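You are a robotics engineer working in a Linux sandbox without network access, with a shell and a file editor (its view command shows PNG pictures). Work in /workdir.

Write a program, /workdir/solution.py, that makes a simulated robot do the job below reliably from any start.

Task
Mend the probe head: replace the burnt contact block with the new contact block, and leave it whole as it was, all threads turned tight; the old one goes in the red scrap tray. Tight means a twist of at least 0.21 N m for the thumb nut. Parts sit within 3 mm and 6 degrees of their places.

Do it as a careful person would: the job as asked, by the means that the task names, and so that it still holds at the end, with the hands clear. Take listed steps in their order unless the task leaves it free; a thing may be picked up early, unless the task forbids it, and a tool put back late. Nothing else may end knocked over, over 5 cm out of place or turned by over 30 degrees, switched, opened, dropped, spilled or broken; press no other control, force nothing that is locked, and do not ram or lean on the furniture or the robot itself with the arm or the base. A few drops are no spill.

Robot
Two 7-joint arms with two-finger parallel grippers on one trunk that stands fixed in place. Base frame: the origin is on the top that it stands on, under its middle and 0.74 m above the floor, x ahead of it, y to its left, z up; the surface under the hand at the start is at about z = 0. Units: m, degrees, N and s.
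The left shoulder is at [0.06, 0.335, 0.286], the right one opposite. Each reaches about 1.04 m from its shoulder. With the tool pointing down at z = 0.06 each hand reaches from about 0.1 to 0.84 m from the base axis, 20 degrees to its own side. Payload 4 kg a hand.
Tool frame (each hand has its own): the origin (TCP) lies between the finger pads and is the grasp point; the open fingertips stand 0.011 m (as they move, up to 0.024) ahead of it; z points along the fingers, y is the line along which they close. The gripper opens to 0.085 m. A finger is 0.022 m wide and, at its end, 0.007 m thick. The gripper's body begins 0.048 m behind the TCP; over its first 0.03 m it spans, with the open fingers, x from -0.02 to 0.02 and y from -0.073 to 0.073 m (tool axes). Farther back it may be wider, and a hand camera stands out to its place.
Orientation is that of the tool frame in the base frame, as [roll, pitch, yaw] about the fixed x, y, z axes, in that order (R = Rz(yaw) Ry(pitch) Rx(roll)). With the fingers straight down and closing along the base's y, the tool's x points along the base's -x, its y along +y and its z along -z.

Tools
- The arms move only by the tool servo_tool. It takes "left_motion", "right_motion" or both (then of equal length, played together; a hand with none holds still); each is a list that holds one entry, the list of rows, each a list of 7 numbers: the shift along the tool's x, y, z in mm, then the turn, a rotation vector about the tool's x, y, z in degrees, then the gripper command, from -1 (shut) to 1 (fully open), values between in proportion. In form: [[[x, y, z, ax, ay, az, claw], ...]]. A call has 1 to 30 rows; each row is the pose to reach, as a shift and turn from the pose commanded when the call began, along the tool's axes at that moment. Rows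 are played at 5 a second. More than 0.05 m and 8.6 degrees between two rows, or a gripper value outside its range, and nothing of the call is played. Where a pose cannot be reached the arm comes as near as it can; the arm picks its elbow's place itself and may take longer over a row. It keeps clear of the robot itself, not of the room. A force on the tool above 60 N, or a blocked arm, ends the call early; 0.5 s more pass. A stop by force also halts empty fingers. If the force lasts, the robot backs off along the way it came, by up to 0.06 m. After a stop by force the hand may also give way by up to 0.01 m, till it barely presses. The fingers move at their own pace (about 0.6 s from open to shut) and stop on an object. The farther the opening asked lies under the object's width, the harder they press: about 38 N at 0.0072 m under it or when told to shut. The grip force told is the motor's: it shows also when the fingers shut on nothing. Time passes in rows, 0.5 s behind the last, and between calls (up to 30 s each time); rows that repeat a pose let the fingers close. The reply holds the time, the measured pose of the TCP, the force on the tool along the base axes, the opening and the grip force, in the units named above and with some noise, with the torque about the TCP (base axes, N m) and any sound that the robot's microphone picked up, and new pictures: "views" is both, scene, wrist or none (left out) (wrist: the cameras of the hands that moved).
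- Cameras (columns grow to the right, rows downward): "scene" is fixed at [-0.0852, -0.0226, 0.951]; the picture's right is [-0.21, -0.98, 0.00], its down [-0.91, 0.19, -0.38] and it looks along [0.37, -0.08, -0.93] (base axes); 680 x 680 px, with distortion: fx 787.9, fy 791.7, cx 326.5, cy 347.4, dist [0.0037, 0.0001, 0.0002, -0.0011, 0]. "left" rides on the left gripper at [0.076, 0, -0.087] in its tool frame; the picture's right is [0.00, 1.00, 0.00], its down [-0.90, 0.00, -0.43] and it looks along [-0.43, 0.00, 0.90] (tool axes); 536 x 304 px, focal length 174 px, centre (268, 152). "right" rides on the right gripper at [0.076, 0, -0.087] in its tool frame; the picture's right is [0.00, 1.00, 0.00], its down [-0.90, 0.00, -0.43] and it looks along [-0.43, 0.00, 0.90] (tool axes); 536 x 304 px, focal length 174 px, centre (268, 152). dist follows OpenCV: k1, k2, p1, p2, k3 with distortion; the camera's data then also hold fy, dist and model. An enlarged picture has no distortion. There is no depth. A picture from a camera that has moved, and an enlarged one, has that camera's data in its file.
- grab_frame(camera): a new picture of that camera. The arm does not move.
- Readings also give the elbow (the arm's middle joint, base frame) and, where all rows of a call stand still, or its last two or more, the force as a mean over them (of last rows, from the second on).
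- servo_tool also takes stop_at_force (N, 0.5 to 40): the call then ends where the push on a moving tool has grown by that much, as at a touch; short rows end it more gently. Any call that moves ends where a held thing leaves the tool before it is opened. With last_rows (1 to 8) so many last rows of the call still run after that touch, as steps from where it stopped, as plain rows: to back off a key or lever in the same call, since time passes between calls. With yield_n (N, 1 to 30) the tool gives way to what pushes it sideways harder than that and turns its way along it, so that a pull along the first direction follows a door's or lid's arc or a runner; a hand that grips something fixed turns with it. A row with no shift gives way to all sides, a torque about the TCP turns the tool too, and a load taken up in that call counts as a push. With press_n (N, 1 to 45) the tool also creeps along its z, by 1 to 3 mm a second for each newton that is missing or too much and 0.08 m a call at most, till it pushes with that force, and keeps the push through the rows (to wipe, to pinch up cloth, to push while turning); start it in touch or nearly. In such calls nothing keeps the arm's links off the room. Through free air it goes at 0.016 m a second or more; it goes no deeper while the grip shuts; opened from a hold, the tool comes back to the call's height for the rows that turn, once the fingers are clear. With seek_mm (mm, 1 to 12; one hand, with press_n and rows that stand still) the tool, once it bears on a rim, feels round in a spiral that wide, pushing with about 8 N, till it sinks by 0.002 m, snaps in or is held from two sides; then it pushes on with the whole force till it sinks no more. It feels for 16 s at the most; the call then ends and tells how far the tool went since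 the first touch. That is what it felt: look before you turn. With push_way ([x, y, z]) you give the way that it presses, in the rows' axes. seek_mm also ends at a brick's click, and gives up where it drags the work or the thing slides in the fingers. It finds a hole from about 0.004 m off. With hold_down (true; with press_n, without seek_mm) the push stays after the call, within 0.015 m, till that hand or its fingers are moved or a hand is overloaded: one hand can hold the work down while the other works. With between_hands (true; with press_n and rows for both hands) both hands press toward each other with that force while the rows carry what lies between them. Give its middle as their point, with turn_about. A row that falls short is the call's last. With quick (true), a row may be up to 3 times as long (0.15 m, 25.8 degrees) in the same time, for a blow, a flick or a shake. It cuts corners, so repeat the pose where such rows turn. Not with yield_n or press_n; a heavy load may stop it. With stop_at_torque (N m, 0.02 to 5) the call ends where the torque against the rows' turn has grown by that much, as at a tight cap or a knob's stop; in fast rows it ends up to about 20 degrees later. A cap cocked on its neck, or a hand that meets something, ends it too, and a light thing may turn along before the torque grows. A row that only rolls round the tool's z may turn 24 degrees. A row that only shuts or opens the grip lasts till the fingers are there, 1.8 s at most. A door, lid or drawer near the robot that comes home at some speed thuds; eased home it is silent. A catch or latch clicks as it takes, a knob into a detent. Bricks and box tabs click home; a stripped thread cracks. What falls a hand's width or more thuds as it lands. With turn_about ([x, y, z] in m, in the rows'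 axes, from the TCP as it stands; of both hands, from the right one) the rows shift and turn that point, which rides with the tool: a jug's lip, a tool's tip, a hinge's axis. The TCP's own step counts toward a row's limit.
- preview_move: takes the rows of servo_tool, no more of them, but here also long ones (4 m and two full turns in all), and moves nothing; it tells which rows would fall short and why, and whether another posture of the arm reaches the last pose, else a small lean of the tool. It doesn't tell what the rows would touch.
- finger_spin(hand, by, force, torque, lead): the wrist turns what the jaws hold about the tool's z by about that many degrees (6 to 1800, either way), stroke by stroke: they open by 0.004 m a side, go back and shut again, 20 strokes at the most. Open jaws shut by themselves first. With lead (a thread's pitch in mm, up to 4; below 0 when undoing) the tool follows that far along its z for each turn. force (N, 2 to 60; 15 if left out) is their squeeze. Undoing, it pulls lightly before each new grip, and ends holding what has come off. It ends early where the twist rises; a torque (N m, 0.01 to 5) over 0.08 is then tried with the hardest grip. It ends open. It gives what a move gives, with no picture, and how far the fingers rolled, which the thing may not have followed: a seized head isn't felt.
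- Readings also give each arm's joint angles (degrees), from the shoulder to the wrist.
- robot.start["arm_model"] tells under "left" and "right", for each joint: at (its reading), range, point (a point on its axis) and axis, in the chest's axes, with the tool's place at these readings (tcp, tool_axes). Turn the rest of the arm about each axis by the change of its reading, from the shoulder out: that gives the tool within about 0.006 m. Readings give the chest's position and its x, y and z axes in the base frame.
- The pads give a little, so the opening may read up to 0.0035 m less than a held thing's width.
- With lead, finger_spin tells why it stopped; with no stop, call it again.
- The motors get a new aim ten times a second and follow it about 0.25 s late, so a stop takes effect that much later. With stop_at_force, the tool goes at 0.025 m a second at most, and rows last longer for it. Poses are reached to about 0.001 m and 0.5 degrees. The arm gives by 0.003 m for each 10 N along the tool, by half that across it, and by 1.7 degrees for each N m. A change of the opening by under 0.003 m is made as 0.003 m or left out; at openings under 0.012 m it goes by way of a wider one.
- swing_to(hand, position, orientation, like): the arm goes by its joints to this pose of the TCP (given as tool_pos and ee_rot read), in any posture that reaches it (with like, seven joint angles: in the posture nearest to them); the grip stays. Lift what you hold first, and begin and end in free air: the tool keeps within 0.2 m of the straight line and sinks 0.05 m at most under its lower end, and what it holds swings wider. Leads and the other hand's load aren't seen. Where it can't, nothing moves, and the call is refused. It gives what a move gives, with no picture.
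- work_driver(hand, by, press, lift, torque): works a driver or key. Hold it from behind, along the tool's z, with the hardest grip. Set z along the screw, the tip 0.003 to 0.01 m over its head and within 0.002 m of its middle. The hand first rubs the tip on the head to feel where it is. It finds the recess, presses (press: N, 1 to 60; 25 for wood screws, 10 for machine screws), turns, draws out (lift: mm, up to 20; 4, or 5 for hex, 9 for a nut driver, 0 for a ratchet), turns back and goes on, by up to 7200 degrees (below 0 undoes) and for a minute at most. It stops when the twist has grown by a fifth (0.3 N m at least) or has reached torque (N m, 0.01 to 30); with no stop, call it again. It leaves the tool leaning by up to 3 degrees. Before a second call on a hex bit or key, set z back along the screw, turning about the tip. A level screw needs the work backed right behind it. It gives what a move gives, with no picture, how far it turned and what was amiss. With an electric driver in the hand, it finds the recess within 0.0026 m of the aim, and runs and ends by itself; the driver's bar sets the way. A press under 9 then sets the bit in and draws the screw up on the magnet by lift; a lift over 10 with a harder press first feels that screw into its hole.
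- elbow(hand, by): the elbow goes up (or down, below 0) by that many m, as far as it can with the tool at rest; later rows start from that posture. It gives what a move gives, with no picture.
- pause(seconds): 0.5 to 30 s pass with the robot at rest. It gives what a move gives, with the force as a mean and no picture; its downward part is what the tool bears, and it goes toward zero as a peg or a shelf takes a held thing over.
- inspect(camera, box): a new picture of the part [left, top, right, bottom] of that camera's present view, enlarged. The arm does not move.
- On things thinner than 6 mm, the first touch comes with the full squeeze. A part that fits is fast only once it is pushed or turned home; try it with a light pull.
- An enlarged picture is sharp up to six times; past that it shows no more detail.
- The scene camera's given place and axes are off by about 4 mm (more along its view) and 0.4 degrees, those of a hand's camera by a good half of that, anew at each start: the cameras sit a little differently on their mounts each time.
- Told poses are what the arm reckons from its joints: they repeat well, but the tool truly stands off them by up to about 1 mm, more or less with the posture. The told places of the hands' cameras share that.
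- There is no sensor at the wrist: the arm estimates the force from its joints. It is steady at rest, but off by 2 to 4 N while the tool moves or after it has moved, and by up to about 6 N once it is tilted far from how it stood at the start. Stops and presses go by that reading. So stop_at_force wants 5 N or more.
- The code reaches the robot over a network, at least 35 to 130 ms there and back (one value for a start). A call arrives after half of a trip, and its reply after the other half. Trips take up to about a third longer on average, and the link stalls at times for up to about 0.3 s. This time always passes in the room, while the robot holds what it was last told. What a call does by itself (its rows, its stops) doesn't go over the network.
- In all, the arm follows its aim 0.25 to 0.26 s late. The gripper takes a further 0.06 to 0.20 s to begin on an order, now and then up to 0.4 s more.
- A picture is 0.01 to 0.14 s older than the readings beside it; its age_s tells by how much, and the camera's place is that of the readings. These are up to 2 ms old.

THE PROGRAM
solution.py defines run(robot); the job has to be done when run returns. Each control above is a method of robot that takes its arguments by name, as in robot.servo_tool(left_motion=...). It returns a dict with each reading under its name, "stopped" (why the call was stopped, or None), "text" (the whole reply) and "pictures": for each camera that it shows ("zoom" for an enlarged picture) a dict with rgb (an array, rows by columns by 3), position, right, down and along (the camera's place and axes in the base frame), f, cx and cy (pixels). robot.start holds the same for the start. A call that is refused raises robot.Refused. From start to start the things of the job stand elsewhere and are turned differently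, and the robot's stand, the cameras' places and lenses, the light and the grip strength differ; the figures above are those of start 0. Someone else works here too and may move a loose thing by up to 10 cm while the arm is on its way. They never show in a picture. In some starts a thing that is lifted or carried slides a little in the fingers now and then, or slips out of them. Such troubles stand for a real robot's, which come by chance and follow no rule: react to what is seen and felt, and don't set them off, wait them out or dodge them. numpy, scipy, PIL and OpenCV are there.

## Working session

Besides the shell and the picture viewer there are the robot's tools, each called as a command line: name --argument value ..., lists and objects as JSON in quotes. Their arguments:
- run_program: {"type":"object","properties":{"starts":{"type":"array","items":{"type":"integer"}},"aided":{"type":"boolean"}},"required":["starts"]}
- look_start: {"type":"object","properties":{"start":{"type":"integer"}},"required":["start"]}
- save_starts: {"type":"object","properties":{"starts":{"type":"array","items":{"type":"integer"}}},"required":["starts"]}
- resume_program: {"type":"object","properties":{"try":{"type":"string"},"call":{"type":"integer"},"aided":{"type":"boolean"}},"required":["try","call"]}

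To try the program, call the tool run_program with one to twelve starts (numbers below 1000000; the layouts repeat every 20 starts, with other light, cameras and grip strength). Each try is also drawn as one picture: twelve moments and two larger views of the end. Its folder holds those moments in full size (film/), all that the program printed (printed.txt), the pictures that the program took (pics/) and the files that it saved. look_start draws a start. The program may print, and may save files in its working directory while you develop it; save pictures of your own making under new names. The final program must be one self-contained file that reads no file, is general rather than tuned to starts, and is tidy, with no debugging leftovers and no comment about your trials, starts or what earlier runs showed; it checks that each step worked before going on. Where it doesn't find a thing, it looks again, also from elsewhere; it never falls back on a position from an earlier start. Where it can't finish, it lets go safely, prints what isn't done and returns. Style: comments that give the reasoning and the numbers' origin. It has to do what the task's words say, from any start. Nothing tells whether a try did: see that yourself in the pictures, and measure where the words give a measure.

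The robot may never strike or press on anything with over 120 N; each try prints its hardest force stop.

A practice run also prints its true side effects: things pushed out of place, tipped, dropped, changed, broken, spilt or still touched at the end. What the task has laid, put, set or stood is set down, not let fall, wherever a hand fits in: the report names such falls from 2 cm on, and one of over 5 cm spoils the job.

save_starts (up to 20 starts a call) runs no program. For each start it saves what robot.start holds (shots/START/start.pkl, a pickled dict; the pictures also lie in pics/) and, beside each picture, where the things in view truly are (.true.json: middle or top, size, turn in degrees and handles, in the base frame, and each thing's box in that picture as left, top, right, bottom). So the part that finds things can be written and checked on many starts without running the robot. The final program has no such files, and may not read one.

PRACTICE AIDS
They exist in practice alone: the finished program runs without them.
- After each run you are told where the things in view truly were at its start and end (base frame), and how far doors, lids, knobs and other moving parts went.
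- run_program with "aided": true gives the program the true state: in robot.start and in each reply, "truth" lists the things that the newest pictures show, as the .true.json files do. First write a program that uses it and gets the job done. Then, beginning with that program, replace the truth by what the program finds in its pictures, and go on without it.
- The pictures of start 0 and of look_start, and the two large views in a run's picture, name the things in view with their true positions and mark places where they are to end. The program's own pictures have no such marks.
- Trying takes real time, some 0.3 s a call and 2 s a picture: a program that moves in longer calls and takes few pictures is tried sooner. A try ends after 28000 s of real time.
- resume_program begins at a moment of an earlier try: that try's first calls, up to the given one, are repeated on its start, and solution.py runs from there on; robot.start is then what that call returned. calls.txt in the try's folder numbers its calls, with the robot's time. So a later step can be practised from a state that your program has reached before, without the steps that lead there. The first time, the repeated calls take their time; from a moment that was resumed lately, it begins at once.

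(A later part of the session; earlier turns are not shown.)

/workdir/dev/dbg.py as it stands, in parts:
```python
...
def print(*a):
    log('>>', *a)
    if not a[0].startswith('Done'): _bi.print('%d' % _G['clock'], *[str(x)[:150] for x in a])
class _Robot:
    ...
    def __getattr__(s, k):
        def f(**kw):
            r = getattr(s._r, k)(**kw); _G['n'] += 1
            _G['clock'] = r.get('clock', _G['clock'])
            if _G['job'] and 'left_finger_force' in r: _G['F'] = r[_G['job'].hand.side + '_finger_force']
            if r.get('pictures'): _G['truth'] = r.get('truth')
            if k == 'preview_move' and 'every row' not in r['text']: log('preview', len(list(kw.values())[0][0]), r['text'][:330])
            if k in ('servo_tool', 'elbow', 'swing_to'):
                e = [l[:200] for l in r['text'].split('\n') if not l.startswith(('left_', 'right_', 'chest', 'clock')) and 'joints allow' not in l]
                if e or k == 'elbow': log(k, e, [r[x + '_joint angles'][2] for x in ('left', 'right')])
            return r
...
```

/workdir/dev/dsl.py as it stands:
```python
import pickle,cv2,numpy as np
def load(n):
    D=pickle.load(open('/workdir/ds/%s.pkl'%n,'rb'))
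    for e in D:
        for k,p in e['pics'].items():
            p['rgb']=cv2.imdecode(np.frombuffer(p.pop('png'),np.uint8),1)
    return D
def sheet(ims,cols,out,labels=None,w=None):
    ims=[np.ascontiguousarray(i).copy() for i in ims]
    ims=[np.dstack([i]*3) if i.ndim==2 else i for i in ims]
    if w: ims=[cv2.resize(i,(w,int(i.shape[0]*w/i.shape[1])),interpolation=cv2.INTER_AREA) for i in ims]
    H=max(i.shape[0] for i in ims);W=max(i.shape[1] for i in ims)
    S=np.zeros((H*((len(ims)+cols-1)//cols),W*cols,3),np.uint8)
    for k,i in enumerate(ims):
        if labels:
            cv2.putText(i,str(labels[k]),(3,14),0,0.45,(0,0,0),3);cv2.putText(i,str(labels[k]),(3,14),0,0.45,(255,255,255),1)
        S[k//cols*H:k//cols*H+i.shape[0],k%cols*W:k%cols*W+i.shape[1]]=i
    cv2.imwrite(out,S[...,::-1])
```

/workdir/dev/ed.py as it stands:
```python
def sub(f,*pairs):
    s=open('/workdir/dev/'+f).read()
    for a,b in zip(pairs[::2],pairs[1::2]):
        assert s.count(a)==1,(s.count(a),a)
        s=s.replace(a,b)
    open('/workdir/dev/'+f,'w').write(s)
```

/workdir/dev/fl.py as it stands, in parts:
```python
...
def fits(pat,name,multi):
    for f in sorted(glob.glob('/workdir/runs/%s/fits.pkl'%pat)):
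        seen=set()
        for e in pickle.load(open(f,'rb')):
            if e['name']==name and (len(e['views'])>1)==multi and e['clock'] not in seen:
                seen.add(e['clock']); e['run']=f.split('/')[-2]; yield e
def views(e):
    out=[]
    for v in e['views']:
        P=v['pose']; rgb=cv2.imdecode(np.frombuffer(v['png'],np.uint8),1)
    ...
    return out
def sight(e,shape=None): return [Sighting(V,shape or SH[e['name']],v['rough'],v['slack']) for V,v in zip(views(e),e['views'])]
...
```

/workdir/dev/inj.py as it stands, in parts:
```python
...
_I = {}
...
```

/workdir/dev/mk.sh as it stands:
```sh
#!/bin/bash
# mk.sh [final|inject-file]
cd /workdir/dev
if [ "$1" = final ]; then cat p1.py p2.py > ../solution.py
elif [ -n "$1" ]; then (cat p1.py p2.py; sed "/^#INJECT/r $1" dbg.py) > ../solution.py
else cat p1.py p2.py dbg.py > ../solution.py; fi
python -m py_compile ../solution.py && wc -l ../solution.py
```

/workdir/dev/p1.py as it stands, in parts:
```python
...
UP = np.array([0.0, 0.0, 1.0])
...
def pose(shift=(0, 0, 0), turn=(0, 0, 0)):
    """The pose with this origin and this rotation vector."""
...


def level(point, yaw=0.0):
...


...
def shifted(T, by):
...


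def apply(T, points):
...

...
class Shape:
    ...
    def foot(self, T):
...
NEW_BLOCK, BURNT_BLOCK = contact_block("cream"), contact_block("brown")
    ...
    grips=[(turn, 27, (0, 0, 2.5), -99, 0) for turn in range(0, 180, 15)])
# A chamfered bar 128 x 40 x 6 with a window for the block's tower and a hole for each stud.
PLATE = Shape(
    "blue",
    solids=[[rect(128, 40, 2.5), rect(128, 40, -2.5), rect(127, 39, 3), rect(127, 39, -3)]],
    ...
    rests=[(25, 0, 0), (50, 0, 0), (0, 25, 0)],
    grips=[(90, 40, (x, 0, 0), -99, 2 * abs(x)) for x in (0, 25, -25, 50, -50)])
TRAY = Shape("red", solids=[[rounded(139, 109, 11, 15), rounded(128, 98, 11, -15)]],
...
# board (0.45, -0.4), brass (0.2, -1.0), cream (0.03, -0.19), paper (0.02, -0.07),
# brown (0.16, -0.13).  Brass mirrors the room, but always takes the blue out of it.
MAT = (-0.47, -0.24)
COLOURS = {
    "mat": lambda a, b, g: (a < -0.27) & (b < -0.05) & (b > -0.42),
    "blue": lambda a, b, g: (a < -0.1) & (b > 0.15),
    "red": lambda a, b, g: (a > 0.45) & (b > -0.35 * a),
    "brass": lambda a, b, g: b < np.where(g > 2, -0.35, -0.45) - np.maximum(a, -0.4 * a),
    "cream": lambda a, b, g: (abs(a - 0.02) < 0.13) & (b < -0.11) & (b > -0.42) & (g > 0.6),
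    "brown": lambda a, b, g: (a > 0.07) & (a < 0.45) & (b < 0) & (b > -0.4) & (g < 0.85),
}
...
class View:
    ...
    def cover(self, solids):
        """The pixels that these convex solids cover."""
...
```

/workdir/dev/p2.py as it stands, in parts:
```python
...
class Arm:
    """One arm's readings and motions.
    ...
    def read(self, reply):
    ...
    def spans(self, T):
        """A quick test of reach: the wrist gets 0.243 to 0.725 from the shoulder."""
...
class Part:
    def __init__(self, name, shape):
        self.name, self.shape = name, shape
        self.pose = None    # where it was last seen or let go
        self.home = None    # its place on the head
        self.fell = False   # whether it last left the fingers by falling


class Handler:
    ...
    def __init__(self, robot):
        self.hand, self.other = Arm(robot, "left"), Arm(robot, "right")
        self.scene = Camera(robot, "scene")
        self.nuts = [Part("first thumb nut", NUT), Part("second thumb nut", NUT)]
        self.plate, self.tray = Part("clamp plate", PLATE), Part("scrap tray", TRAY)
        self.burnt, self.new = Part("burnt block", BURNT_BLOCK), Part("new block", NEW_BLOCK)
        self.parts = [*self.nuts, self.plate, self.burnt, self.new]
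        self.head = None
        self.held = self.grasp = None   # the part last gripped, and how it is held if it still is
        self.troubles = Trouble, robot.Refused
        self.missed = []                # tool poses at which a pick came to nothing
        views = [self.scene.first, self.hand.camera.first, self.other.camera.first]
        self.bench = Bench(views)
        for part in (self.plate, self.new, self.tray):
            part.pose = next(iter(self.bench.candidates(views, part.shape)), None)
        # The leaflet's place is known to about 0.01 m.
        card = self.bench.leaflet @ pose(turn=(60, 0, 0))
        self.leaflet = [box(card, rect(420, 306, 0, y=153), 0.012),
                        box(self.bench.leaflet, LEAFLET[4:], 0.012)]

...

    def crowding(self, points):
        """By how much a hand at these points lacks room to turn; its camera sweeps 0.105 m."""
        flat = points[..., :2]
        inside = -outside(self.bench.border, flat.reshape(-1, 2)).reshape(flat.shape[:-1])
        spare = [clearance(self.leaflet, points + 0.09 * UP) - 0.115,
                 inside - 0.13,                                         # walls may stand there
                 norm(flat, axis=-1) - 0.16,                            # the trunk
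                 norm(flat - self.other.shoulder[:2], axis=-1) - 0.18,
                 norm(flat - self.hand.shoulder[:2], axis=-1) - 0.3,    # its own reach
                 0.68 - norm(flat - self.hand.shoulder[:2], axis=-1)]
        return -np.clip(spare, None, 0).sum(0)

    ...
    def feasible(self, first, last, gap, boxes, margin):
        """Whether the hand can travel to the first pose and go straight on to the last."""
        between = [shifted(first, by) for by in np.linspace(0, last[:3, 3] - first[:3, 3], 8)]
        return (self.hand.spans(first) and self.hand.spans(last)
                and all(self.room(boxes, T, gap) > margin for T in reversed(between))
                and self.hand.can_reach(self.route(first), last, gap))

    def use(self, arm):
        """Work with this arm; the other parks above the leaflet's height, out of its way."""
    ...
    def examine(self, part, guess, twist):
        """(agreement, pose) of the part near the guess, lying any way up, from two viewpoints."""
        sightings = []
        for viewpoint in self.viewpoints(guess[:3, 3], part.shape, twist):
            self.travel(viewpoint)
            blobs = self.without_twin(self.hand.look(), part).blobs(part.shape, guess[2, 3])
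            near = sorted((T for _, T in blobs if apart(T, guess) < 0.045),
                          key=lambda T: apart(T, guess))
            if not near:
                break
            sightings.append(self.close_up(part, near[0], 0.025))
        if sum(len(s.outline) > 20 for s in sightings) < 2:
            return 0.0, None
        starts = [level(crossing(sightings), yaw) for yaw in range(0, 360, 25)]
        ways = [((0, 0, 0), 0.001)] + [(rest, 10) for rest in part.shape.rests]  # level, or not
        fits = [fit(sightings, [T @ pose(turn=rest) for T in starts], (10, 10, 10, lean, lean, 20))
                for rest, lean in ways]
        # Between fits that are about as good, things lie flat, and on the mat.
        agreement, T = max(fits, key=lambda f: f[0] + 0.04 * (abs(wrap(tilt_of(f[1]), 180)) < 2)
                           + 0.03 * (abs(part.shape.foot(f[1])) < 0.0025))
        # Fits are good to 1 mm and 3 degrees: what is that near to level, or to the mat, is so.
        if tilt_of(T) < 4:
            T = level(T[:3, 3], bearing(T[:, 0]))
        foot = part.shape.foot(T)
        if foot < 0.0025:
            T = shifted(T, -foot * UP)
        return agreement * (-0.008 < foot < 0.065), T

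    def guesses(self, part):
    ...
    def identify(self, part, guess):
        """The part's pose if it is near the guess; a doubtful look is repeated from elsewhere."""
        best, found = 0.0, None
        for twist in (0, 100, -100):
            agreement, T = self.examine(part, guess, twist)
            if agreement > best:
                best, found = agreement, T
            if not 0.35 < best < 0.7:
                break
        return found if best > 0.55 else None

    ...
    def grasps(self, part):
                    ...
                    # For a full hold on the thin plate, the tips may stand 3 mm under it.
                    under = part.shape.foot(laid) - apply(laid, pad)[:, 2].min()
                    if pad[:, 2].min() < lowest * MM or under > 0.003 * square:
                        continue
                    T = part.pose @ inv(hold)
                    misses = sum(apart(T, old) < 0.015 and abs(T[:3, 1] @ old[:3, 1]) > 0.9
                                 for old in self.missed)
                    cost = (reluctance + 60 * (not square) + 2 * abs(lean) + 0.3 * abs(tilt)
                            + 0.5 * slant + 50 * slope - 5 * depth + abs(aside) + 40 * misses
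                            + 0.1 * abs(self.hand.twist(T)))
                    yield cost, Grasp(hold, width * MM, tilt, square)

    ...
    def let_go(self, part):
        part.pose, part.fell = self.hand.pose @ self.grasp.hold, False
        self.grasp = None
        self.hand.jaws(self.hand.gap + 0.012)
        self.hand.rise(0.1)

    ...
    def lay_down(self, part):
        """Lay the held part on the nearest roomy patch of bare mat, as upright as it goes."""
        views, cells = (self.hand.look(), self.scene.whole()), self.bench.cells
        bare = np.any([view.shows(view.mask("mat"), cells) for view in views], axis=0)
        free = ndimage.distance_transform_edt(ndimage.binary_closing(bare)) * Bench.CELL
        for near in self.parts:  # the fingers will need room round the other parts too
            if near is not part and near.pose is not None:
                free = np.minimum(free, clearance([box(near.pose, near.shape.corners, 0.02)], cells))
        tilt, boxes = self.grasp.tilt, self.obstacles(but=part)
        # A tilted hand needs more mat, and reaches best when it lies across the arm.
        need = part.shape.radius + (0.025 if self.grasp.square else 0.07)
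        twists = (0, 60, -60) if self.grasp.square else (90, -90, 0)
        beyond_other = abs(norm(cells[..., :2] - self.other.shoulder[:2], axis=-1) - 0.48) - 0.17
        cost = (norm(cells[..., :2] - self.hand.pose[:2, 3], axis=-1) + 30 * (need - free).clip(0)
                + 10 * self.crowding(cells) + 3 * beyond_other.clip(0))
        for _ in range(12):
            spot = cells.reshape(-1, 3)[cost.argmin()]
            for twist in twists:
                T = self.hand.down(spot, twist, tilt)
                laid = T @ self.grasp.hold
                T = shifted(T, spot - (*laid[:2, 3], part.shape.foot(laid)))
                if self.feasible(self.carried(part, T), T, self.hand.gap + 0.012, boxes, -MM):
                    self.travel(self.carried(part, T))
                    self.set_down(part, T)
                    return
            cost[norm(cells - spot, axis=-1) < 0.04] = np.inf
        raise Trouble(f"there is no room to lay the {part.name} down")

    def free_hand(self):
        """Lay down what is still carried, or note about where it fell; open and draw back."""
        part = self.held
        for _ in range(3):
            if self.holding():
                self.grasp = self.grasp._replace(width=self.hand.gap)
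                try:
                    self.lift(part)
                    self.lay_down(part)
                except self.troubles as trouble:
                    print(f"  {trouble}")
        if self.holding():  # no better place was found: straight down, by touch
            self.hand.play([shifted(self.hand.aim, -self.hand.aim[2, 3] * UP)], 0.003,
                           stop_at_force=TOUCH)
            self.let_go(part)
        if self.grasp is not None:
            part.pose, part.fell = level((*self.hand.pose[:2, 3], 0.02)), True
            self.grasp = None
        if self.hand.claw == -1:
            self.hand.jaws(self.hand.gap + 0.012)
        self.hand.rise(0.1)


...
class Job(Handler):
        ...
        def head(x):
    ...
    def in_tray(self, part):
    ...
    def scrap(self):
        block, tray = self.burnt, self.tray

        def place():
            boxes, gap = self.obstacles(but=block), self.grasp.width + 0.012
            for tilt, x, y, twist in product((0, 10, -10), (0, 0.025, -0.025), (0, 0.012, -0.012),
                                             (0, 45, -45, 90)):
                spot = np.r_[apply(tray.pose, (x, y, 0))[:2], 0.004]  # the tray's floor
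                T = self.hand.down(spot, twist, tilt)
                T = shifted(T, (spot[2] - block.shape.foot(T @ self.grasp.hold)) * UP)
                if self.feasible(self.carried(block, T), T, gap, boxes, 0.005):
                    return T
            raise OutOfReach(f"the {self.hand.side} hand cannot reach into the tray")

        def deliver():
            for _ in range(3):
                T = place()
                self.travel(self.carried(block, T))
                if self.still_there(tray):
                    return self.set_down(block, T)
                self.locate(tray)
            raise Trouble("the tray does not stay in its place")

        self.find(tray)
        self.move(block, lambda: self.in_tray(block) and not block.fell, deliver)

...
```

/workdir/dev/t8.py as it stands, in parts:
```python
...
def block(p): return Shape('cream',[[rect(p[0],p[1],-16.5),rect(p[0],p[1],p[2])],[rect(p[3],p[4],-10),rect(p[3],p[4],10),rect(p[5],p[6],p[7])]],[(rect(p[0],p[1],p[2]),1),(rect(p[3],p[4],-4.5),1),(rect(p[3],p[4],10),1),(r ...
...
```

View /tmp/a.png

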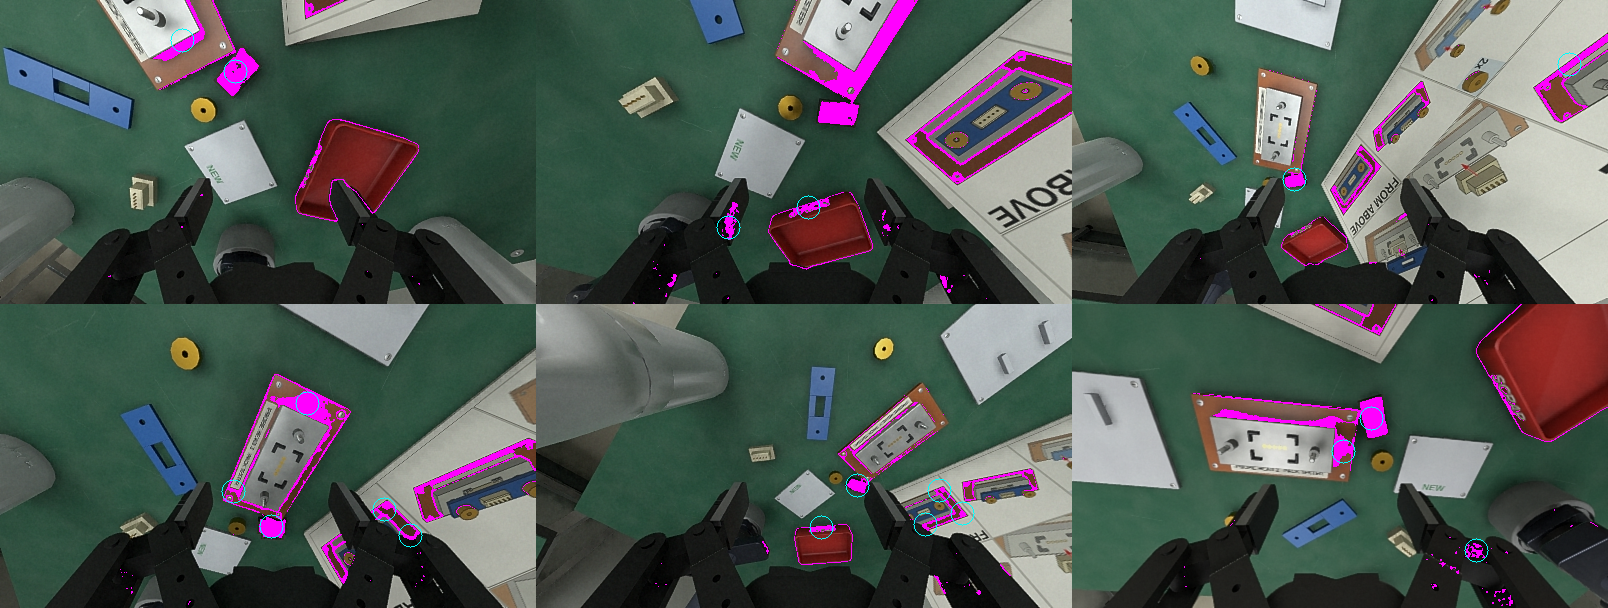

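```bash
cd /workdir/dev && cat fl.py && cat > t13.py <<'E'
from fl import *
I=[];O=[]
rules={'old':COLOURS['brown'],
 'a.3':lambda a,b,g:(a>0.07)&(a<0.3)&(b<0)&(b>-0.4)&(g<0.85),
 'ag':lambda a,b,g:(a>0.07)&(a<0.45)&(b<0)&(b>-0.4)&(g<0.85)&(a*g<0.16),
 'ag2':lambda a,b,g:(a>0.07)&(a<0.45)&(b<0)&(b>-0.4)&(g<0.85)&(a*g<0.13),
 'b':lambda a,b,g:(a>0.07)&(a<0.45)&(b<0)&(b>-0.22)&(g<0.85),
 'abg':lambda a,b,g:(a>0.07)&(a<0.45)&(b<0)&(b>-0.4)&(g<0.85)&((a-b)*g<0.28)}
res={k:[] for k in rules}
for f in fits('02[01]_*','burnt contact block',True):
    if isinstance(f,tuple): run,f=f
    if f['q']<0.75: continue
    for k in range(2):
        s=sight(f,f['views'][k],BURNT_BLOCK) if False else None
    break
import inspect; print(inspect.signature(sight), type(f))
E
python t13.py
```

```text
import glob,pickle,types
from p1 import *
from dsl import sheet
np.set_printoptions(precision=2,suppress=True,linewidth=200)
SH={'thumb nut':NUT,'clamp plate':PLATE,'new contact block':NEW_BLOCK,'burnt contact block':BURNT_BLOCK,'red scrap tray':TRAY}
def fits(pat,name,multi):
    for f in sorted(glob.glob('/workdir/runs/%s/fits.pkl'%pat)):
        seen=set()
        for e in pickle.load(open(f,'rb')):
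            if e['name']==name and (len(e['views'])>1)==multi and e['clock'] not in seen:
                seen.add(e['clock']); e['run']=f.split('/')[-2]; yield e
def views(e):
    out=[]
    for v in e['views']:
        P=v['pose']; rgb=cv2.imdecode(np.frombuffer(v['png'],np.uint8),1)
        V=View(dict(rgb=rgb,right=P[:3,0],down=P[:3,1],along=P[:3,2],position=P[:3,3],f=v['focal'][0],fy=v['focal'][1],cx=v['centre'][0]+.5,cy=v['centre'][1]+.5),types.SimpleNamespace(error=np.eye(4),cast=e['cast']))
        V.hidden=np.unpackbits(v['hidden'])[:rgb.shape[0]*rgb.shape[1]].reshape(rgb.shape[:2])>0; out.append(V)
    return out
def sight(e,shape=None): return [Sighting(V,shape or SH[e['name']],v['rough'],v['slack']) for V,v in zip(views(e),e['views'])]
def draw(s,T,k=3,half=(110,100)):
    c=np.int32(s.view.project(T[:3,3])); o=np.clip(c-half,0,s.view.size-2*np.array(half))
    im=cv2.resize(s.view.rgb[o[1]:o[1]+2*half[1],o[0]:o[0]+2*half[0]],None,fx=k,fy=k,interpolation=cv2.INTER_CUBIC)
    f=lambda p:(p-o+.5)*k-.5
    eye=(inv(T)@s.view.pose)[2,3]
    for S in s.shape.solids+[r for r,side in s.shape.rims if (eye-r[0,2])*side>0]: cv2.polylines(im,[cv2.convexHull(np.int32(f(s.view.project(apply(T,S)))*16))],True,(255,0,255),1,cv2.LINE_AA,4)
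    for p,m in zip(s.edges,s.misfit(T,True)): cv2.circle(im,tuple(map(int,np.round(f(p)))),1,(0,255,0) if abs(m)<.4 else (255,0,0),-1)
    return im
(e, shape=None) <class 'dict'>
```

```bash
cd /workdir/dev && python - <<'E'
import re
s=open('t13.py').read()
s=s[:s.index('for f in fits')]+'''
for e in fits('02[01]_*','burnt contact block',True):
    if e['q']<0.7: continue
    for V in views(e):
        m=np.uint8(V.cover([apply(e['T'],s) for s in BURNT_BLOCK.solids]))
        ins=(cv2.erode(m,np.ones((5,5)))>0)&~V.hidden; out=(cv2.dilate(m,np.ones((11,11)))==0)&~V.hidden
        for k,r in rules.items():
            x=r(*V.chroma); res[k].append((e['T'][2,3],x[ins].mean(),x[out].sum()/ins.sum()))
for k,r in res.items():
    r=np.array(r)
    for n,sel in (('head',r[:,0]>.035),('tray',(r[:,0]>.018)&(r[:,0]<.03)),('mat',r[:,0]<.018)):
        print(k,n,sel.sum(),'in',np.percentile(r[sel,1],(0,10,50)),'out',np.percentile(r[sel,2],(50,90,100)))
'''
open('t13.py','w').write(s)
E
python t13.py
```

```text
old head 46 in [0.89 0.95 0.97] out [0.26 0.7  1.34]
old tray 74 in [0.76 0.86 0.94] out [0.02 0.06 0.54]
old mat 42 in [0.75 0.88 0.93] out [0.   0.   0.52]
a.3 head 46 in [0.89 0.95 0.97] out [0.1  0.32 0.66]
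a.3 tray 74 in [0.69 0.81 0.85] out [0.01 0.03 0.04]
a.3 mat 42 in [0.75 0.88 0.93] out [0.   0.   0.18]
ag head 46 in [0.86 0.95 0.97] out [0.03 0.11 0.34]
ag tray 74 in [0.71 0.85 0.94] out [0.01 0.02 0.04]
ag mat 42 in [0.74 0.88 0.93] out [0.   0.   0.07]
ag2 head 46 in [0.62 0.88 0.96] out [0.02 0.05 0.16]
ag2 tray 74 in [0.5  0.78 0.89] out [0.01 0.02 0.03]
ag2 mat 42 in [0.64 0.8  0.92] out [0.   0.   0.05]
b head 46 in [0.78 0.83 0.91] out [0.09 0.31 0.8 ]
b tray 74 in [0.7  0.78 0.87] out [0.02 0.05 0.54]
b mat 42 in [0.72 0.82 0.89] out [0.   0.   0.09]
abg head 46 in [0.84 0.95 0.97] out [0.01 0.15 0.39]
abg tray 74 in [0.73 0.85 0.94] out [0.01 0.02 0.06]
abg mat 42 in [0.71 0.87 0.93] out [0.   0.   0.04]
```

```bash
cd /workdir/dev && cp p1.py p1_v2.py && cp p2.py p2_v2.py && python - <<'E'
from ed import sub
sub('p1.py',
'''# A chamfered bar 128 x 40 x 6 with a window for the block's tower and a hole for each stud.
''','''# A chamfered bar 128 x 40 x 6 with a window for the block's tower and a hole for each stud.
# Where it lies against something, it can still be taken by a wall of the window.
''',
'''    grips=[(90, 40, (x, 0, 0), -99, 2 * abs(x)) for x in (0, 25, -25, 50, -50)])''',
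'''    grips=[(90, 40, (x, 0, 0), -99, 3 * abs(x)) for x in (0, 25, -25, 50, -50)]
    + [(90, 11.2, (0, y, 0), -99, 100) for y in (14.4, -14.4)])''',
'''# brown (0.16, -0.13).  Brass mirrors the room, but always takes the blue out of it.
''','''# brown (0.16, -0.13).  Brass mirrors the room, but always takes the blue out of it.
# The burnt block gets as red as the board only in the tray's shade, where it is darker.
''',
'''    "brown": lambda a, b, g: (a > 0.07) & (a < 0.45) & (b < 0) & (b > -0.4) & (g < 0.85),''',
'''    "brown": lambda a, b, g: ((a > 0.07) & (a < np.minimum(0.45, 0.17 / g))
                              & (b < 0) & (b > -0.4) & (g < 0.85)),''')
sub('p2.py',
'''        self.fell = False   # whether it last left the fingers by falling
''','',
'''        part.pose, part.fell = self.hand.pose @ self.grasp.hold, False
        self.grasp = None
''','''        part.pose, self.grasp = self.hand.pose @ self.grasp.hold, None
''',
'''            part.pose, part.fell = level((*self.hand.pose[:2, 3], 0.02)), True
            self.grasp = None
''','''            part.pose, self.grasp = level((*self.hand.pose[:2, 3], 0.02)), None
''',
'lambda: self.in_tray(block) and not block.fell','lambda: self.in_tray(block)',
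'+ 40 * misses','+ 90 * misses',
'''    def crowding(self, points):''','''    def from_other_hand(self, points):
        """How far the arm, reaching out to these points, stays from the other arm's hand."""
        arm = np.linspace(self.hand.shoulder[:2], points[..., :2], 8)
        return norm(arm - self.other.pose[:2, 3], axis=-1).min(0)

    def crowding(self, points):''',
'''                 norm(flat - self.other.shoulder[:2], axis=-1) - 0.18,
''','''                 norm(flat - self.other.shoulder[:2], axis=-1) - 0.18,
                 self.from_other_hand(points) - 0.18,
''',
'''        return (self.hand.spans(first) and self.hand.spans(last)
''','''        return (self.hand.spans(first) and self.hand.spans(last)
                and self.from_other_hand(last[:3, 3]) > 0.13
''',
'''        # Between fits that are about as good, things lie flat, and on the mat.
''','''        # Nothing sinks into the mat or floats above the head.
        fits = [(agreement * (-0.008 < part.shape.foot(T) < 0.065), T) for agreement, T in fits]
        # Between fits that are about as good, things lie flat, and on the mat.
''',
'''        if foot < 0.0025:
            T = shifted(T, -foot * UP)
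        return agreement * (-0.008 < foot < 0.065), T
''','''        return agreement, shifted(T, -foot * UP) if foot < 0.0025 else T
''',
'''            if not 0.35 < best < 0.7:
''','''            if best > 0.7:
''',
'''        # A tilted hand needs more mat, and reaches best when it lies across the arm.
        need = part.shape.radius + (0.025 if self.grasp.square else 0.07)
        twists = (0, 60, -60) if self.grasp.square else (90, -90, 0)
        beyond_other = abs(norm(cells[..., :2] - self.other.shoulder[:2], axis=-1) - 0.48) - 0.17
        cost = (norm(cells[..., :2] - self.hand.pose[:2, 3], axis=-1) + 30 * (need - free).clip(0)
                + 10 * self.crowding(cells) + 3 * beyond_other.clip(0))
''','''        # A well tilted hand needs more mat, and reaches best when it lies across the arm.
        need = part.shape.radius + (0.07 if abs(tilt) > 15 else 0.025)
        twists = (90, -90, 0) if abs(tilt) > 15 else (0, 60, -60)
        # The other arm should reach the place too, and has to if the part is meant for it.
        beyond_other = abs(norm(cells[..., :2] - self.other.shoulder[:2], axis=-1) - 0.48) - 0.17
        cost = (norm(cells[..., :2] - self.hand.pose[:2, 3], axis=-1) + 30 * (need - free).clip(0)
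                + 15 * self.crowding(cells)
                + (15 if self.other is self.main else 3) * beyond_other.clip(0))
''',
'''        self.hand, self.other = Arm(robot, "left"), Arm(robot, "right")
''','''        self.hand, self.other = Arm(robot, "left"), Arm(robot, "right")
        self.main = self.hand           # the arm that works on the head
''')
E
./mk.sh; ls ../shots | tr '\n' ' '; cat t6.py | head -30; ls ../shots/0 ../shots/0/pics
```

```text
1461 ../solution.py
0 10 11 12 13 14 15 16 17 18 19 2 3 4 5 6 7 8 9 from dsl import *; from p1 import *; import json,time,types
np.set_printoptions(precision=2,suppress=True,linewidth=200)
S=[0]+list(range(2,20)); ims=[]
for s in S:
    T=pickle.load(open('../shots/%d/start.pkl'%s,'rb')); rb=types.SimpleNamespace(start=T)
    th={}
    for k in ('scene','left','right'):
        for t in json.load(open('../shots/%d/pics/000_%s.true.json'%(s,k)))['things']:
            if 'centre' in t: th[t['name']]=level(t['centre'],t['yaw'])
    V=[Camera(rb,k).first for k in ('scene','left','right')]
    t=time.time(); B=Bench(V); L=th['leaflet']@pose([0,-0.0965,-0.133]); d=inv(L)@B.leaflet
    o='%2d %.1fs leaf %s %d'%(s,time.time()-t,np.int32(d[:2,3]/MM),turn_of(d)[2])
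    for n,sh in (('clamp plate',PLATE),('new contact block',NEW_BLOCK),('red scrap tray',TRAY)):
        c=B.candidates(V,sh); o+=' | '+' '.join('%d/%d'%(norm(x[:2,3]-th[n][:2,3])/MM,wrap(turn_of(inv(x)@th[n])[2],180)) for x in c[:5])
    print(o,'%.1f'%(time.time()-t))
    im=np.dstack([B.mat*150]*3).astype(np.uint8); f=lambda P:np.int32((P[:,:2]-B.cells[0,0,:2])/B.CELL)[:,::-1]
    cv2.polylines(im,[f(B.border)],True,(255,255,0)); cv2.polylines(im,[cv2.convexHull(f(apply(B.leaflet,LEAFLET)))],True,(255,0,0))
    for p in f(np.array([[.06,.33],[.06,-.33],[0,0]])): cv2.circle(im,tuple(map(int,p)),10,(0,255,255))
    ims.append(im[::-1,::-1])
sheet(ims,5,'/tmp/a.png',S)
../shots/0:
pics
start.pkl

../shots/0/pics:
000_left.json
000_left.png
000_left.true.json
000_right.json
000_right.png
000_right.true.json
000_scene.json
000_scene.png
000_scene.true.json
```

```bash
cd /workdir/dev && cat p1.py p2.py > /tmp/sol.py && cat > t14.py <<'E'
import sys; sys.path.insert(0,'/tmp')
from sol import *; import pickle,types
np.set_printoptions(precision=2,suppress=True,linewidth=200)
Arm.jaws=lambda s,g:0; Arm.rise=lambda s,z:0; Arm.back_to_front=lambda s:False
def tr(s,T): s.hand.pose=s.hand.aim=T
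Job.travel=tr
for s in [0]+list(range(2,20)):
    rb=types.SimpleNamespace(start=pickle.load(open('../shots/%d/start.pkl'%s,'rb')),Refused=KeyError)
    j=Job(rb); o='%2d %5s'%(s,j.main.side)
    for k in range(3):
        j.use(j.other)
        P=[p.pose[:3,3] for p in (j.plate,j.new,j.tray) if p.pose is not None]
        o+=' | %s %s d%s'%(j.other.side[0],j.other.pose[:2,3],j.from_other_hand(np.array(P)))
    print(o)
E
python t14.py
```

```text
 0  left | r [ 0.5  -0.52] d[0.6  0.44 0.3 ] | l [0.34 0.46] d[0.43 0.75 0.74] | r [ 0.5  -0.52] d[0.6  0.44 0.3 ]
 2 right | l [0.24 0.58] d[0.44 0.51 0.73] | r [ 0.38 -0.36] d[0.51 0.51 0.26] | l [0.24 0.58] d[0.44 0.51 0.73]
 3 right | l [0.28 0.54] d[0.41 0.45 0.74] | r [ 0.52 -0.4 ] d[0.56 0.57 0.24] | l [0.28 0.54] d[0.41 0.45 0.74]
 4 right | l [0.32 0.58] d[0.4  0.54 0.74] | r [ 0.54 -0.38] d[0.59 0.65 0.25] | l [0.32 0.58] d[0.4  0.54 0.74]
 5 right | l [0.32 0.5 ] d[0.44 0.52 0.8 ] | r [ 0.5 -0.5] d[0.58 0.57 0.21] | l [0.32 0.5 ] d[0.44 0.52 0.8 ]
 6 right | l [0.28 0.56] d[0.42 0.67 0.75] | r [ 0.36 -0.36] d[0.51 0.27 0.24] | l [0.28 0.56] d[0.42 0.67 0.75]
 7 right | l [0.22 0.6 ] d[0.41 0.65 0.78] | r [ 0.54 -0.28] d[0.55 0.42 0.23] | l [0.22 0.6 ] d[0.41 0.65 0.78]
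 8  left | r [ 0.52 -0.22] d[0.31 0.45 0.29] | l [0.52 0.36] d[0.28 0.23 0.61] | r [ 0.52 -0.22] d[0.31 0.45 0.29]
 9 right | l [0.24 0.62] d[0.42 0.73 0.73] | r [ 0.36 -0.3 ] d[0.52 0.26 0.25] | l [0.24 0.62] d[0.42 0.73 0.73]
10 right | l [0.22 0.6 ] d[0.42 0.42 0.77] | r [ 0.38 -0.32] d[0.51 0.56 0.26] | l [0.22 0.6 ] d[0.42 0.42 0.77]
11 right | l [0.5 0.5] d[0.39 0.51 0.7 ] | r [ 0.48 -0.16] d[0.32 0.5  0.3 ] | l [0.5 0.5] d[0.39 0.51 0.7 ]
12 right | l [0.3  0.52] d[0.5  0.5  0.79] | r [ 0.42 -0.52] d[0.59 0.55 0.27] | l [0.3  0.52] d[0.5  0.5  0.79]
13  left | r [ 0.48 -0.54] d[0.59 0.47 0.27] | l [0.36 0.42] d[0.4  0.66 0.72] | r [ 0.48 -0.54] d[0.59 0.47 0.27]
14 right | l [0.24 0.6 ] d[0.42 0.4  0.79] | r [ 0.38 -0.34] d[0.53 0.6  0.2 ] | l [0.24 0.6 ] d[0.42 0.4  0.79]
15 right | l [0.32 0.56] d[0.41 0.55 0.73] | r [ 0.36 -0.36] d[0.52 0.47 0.23] | l [0.32 0.56] d[0.41 0.55 0.73]
16  left | r [ 0.5  -0.14] d[0.33 0.28 0.25] | l [0.5  0.52] d[0.34 0.48 0.69] | r [ 0.5  -0.14] d[0.33 0.28 0.25]
17  left | r [ 0.4  -0.32] d[0.26 0.27 0.47] | l [0.36 0.26] d[0.32 0.42 0.35] | r [ 0.4  -0.32] d[0.26 0.27 0.47]
18 right | l [0.24 0.58] d[0.43 0.4  0.78] | r [ 0.36 -0.38] d[0.54 0.6  0.23] | l [0.24 0.58] d[0.43 0.4  0.78]
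19 right | l [0.24 0.62] d[0.41 0.47 0.74] | r [ 0.38 -0.3 ] d[0.52 0.51 0.23] | l [0.24 0.62] d[0.41 0.47 0.74]
```

```bash
cd /workdir/dev && sed -i "s/'chest', 'clock'))/'chest', 'clock', 'stops so far', 'hardest press'))/" dbg.py && ./mk.sh inj.py
```

```text
1484 ../solution.py
```

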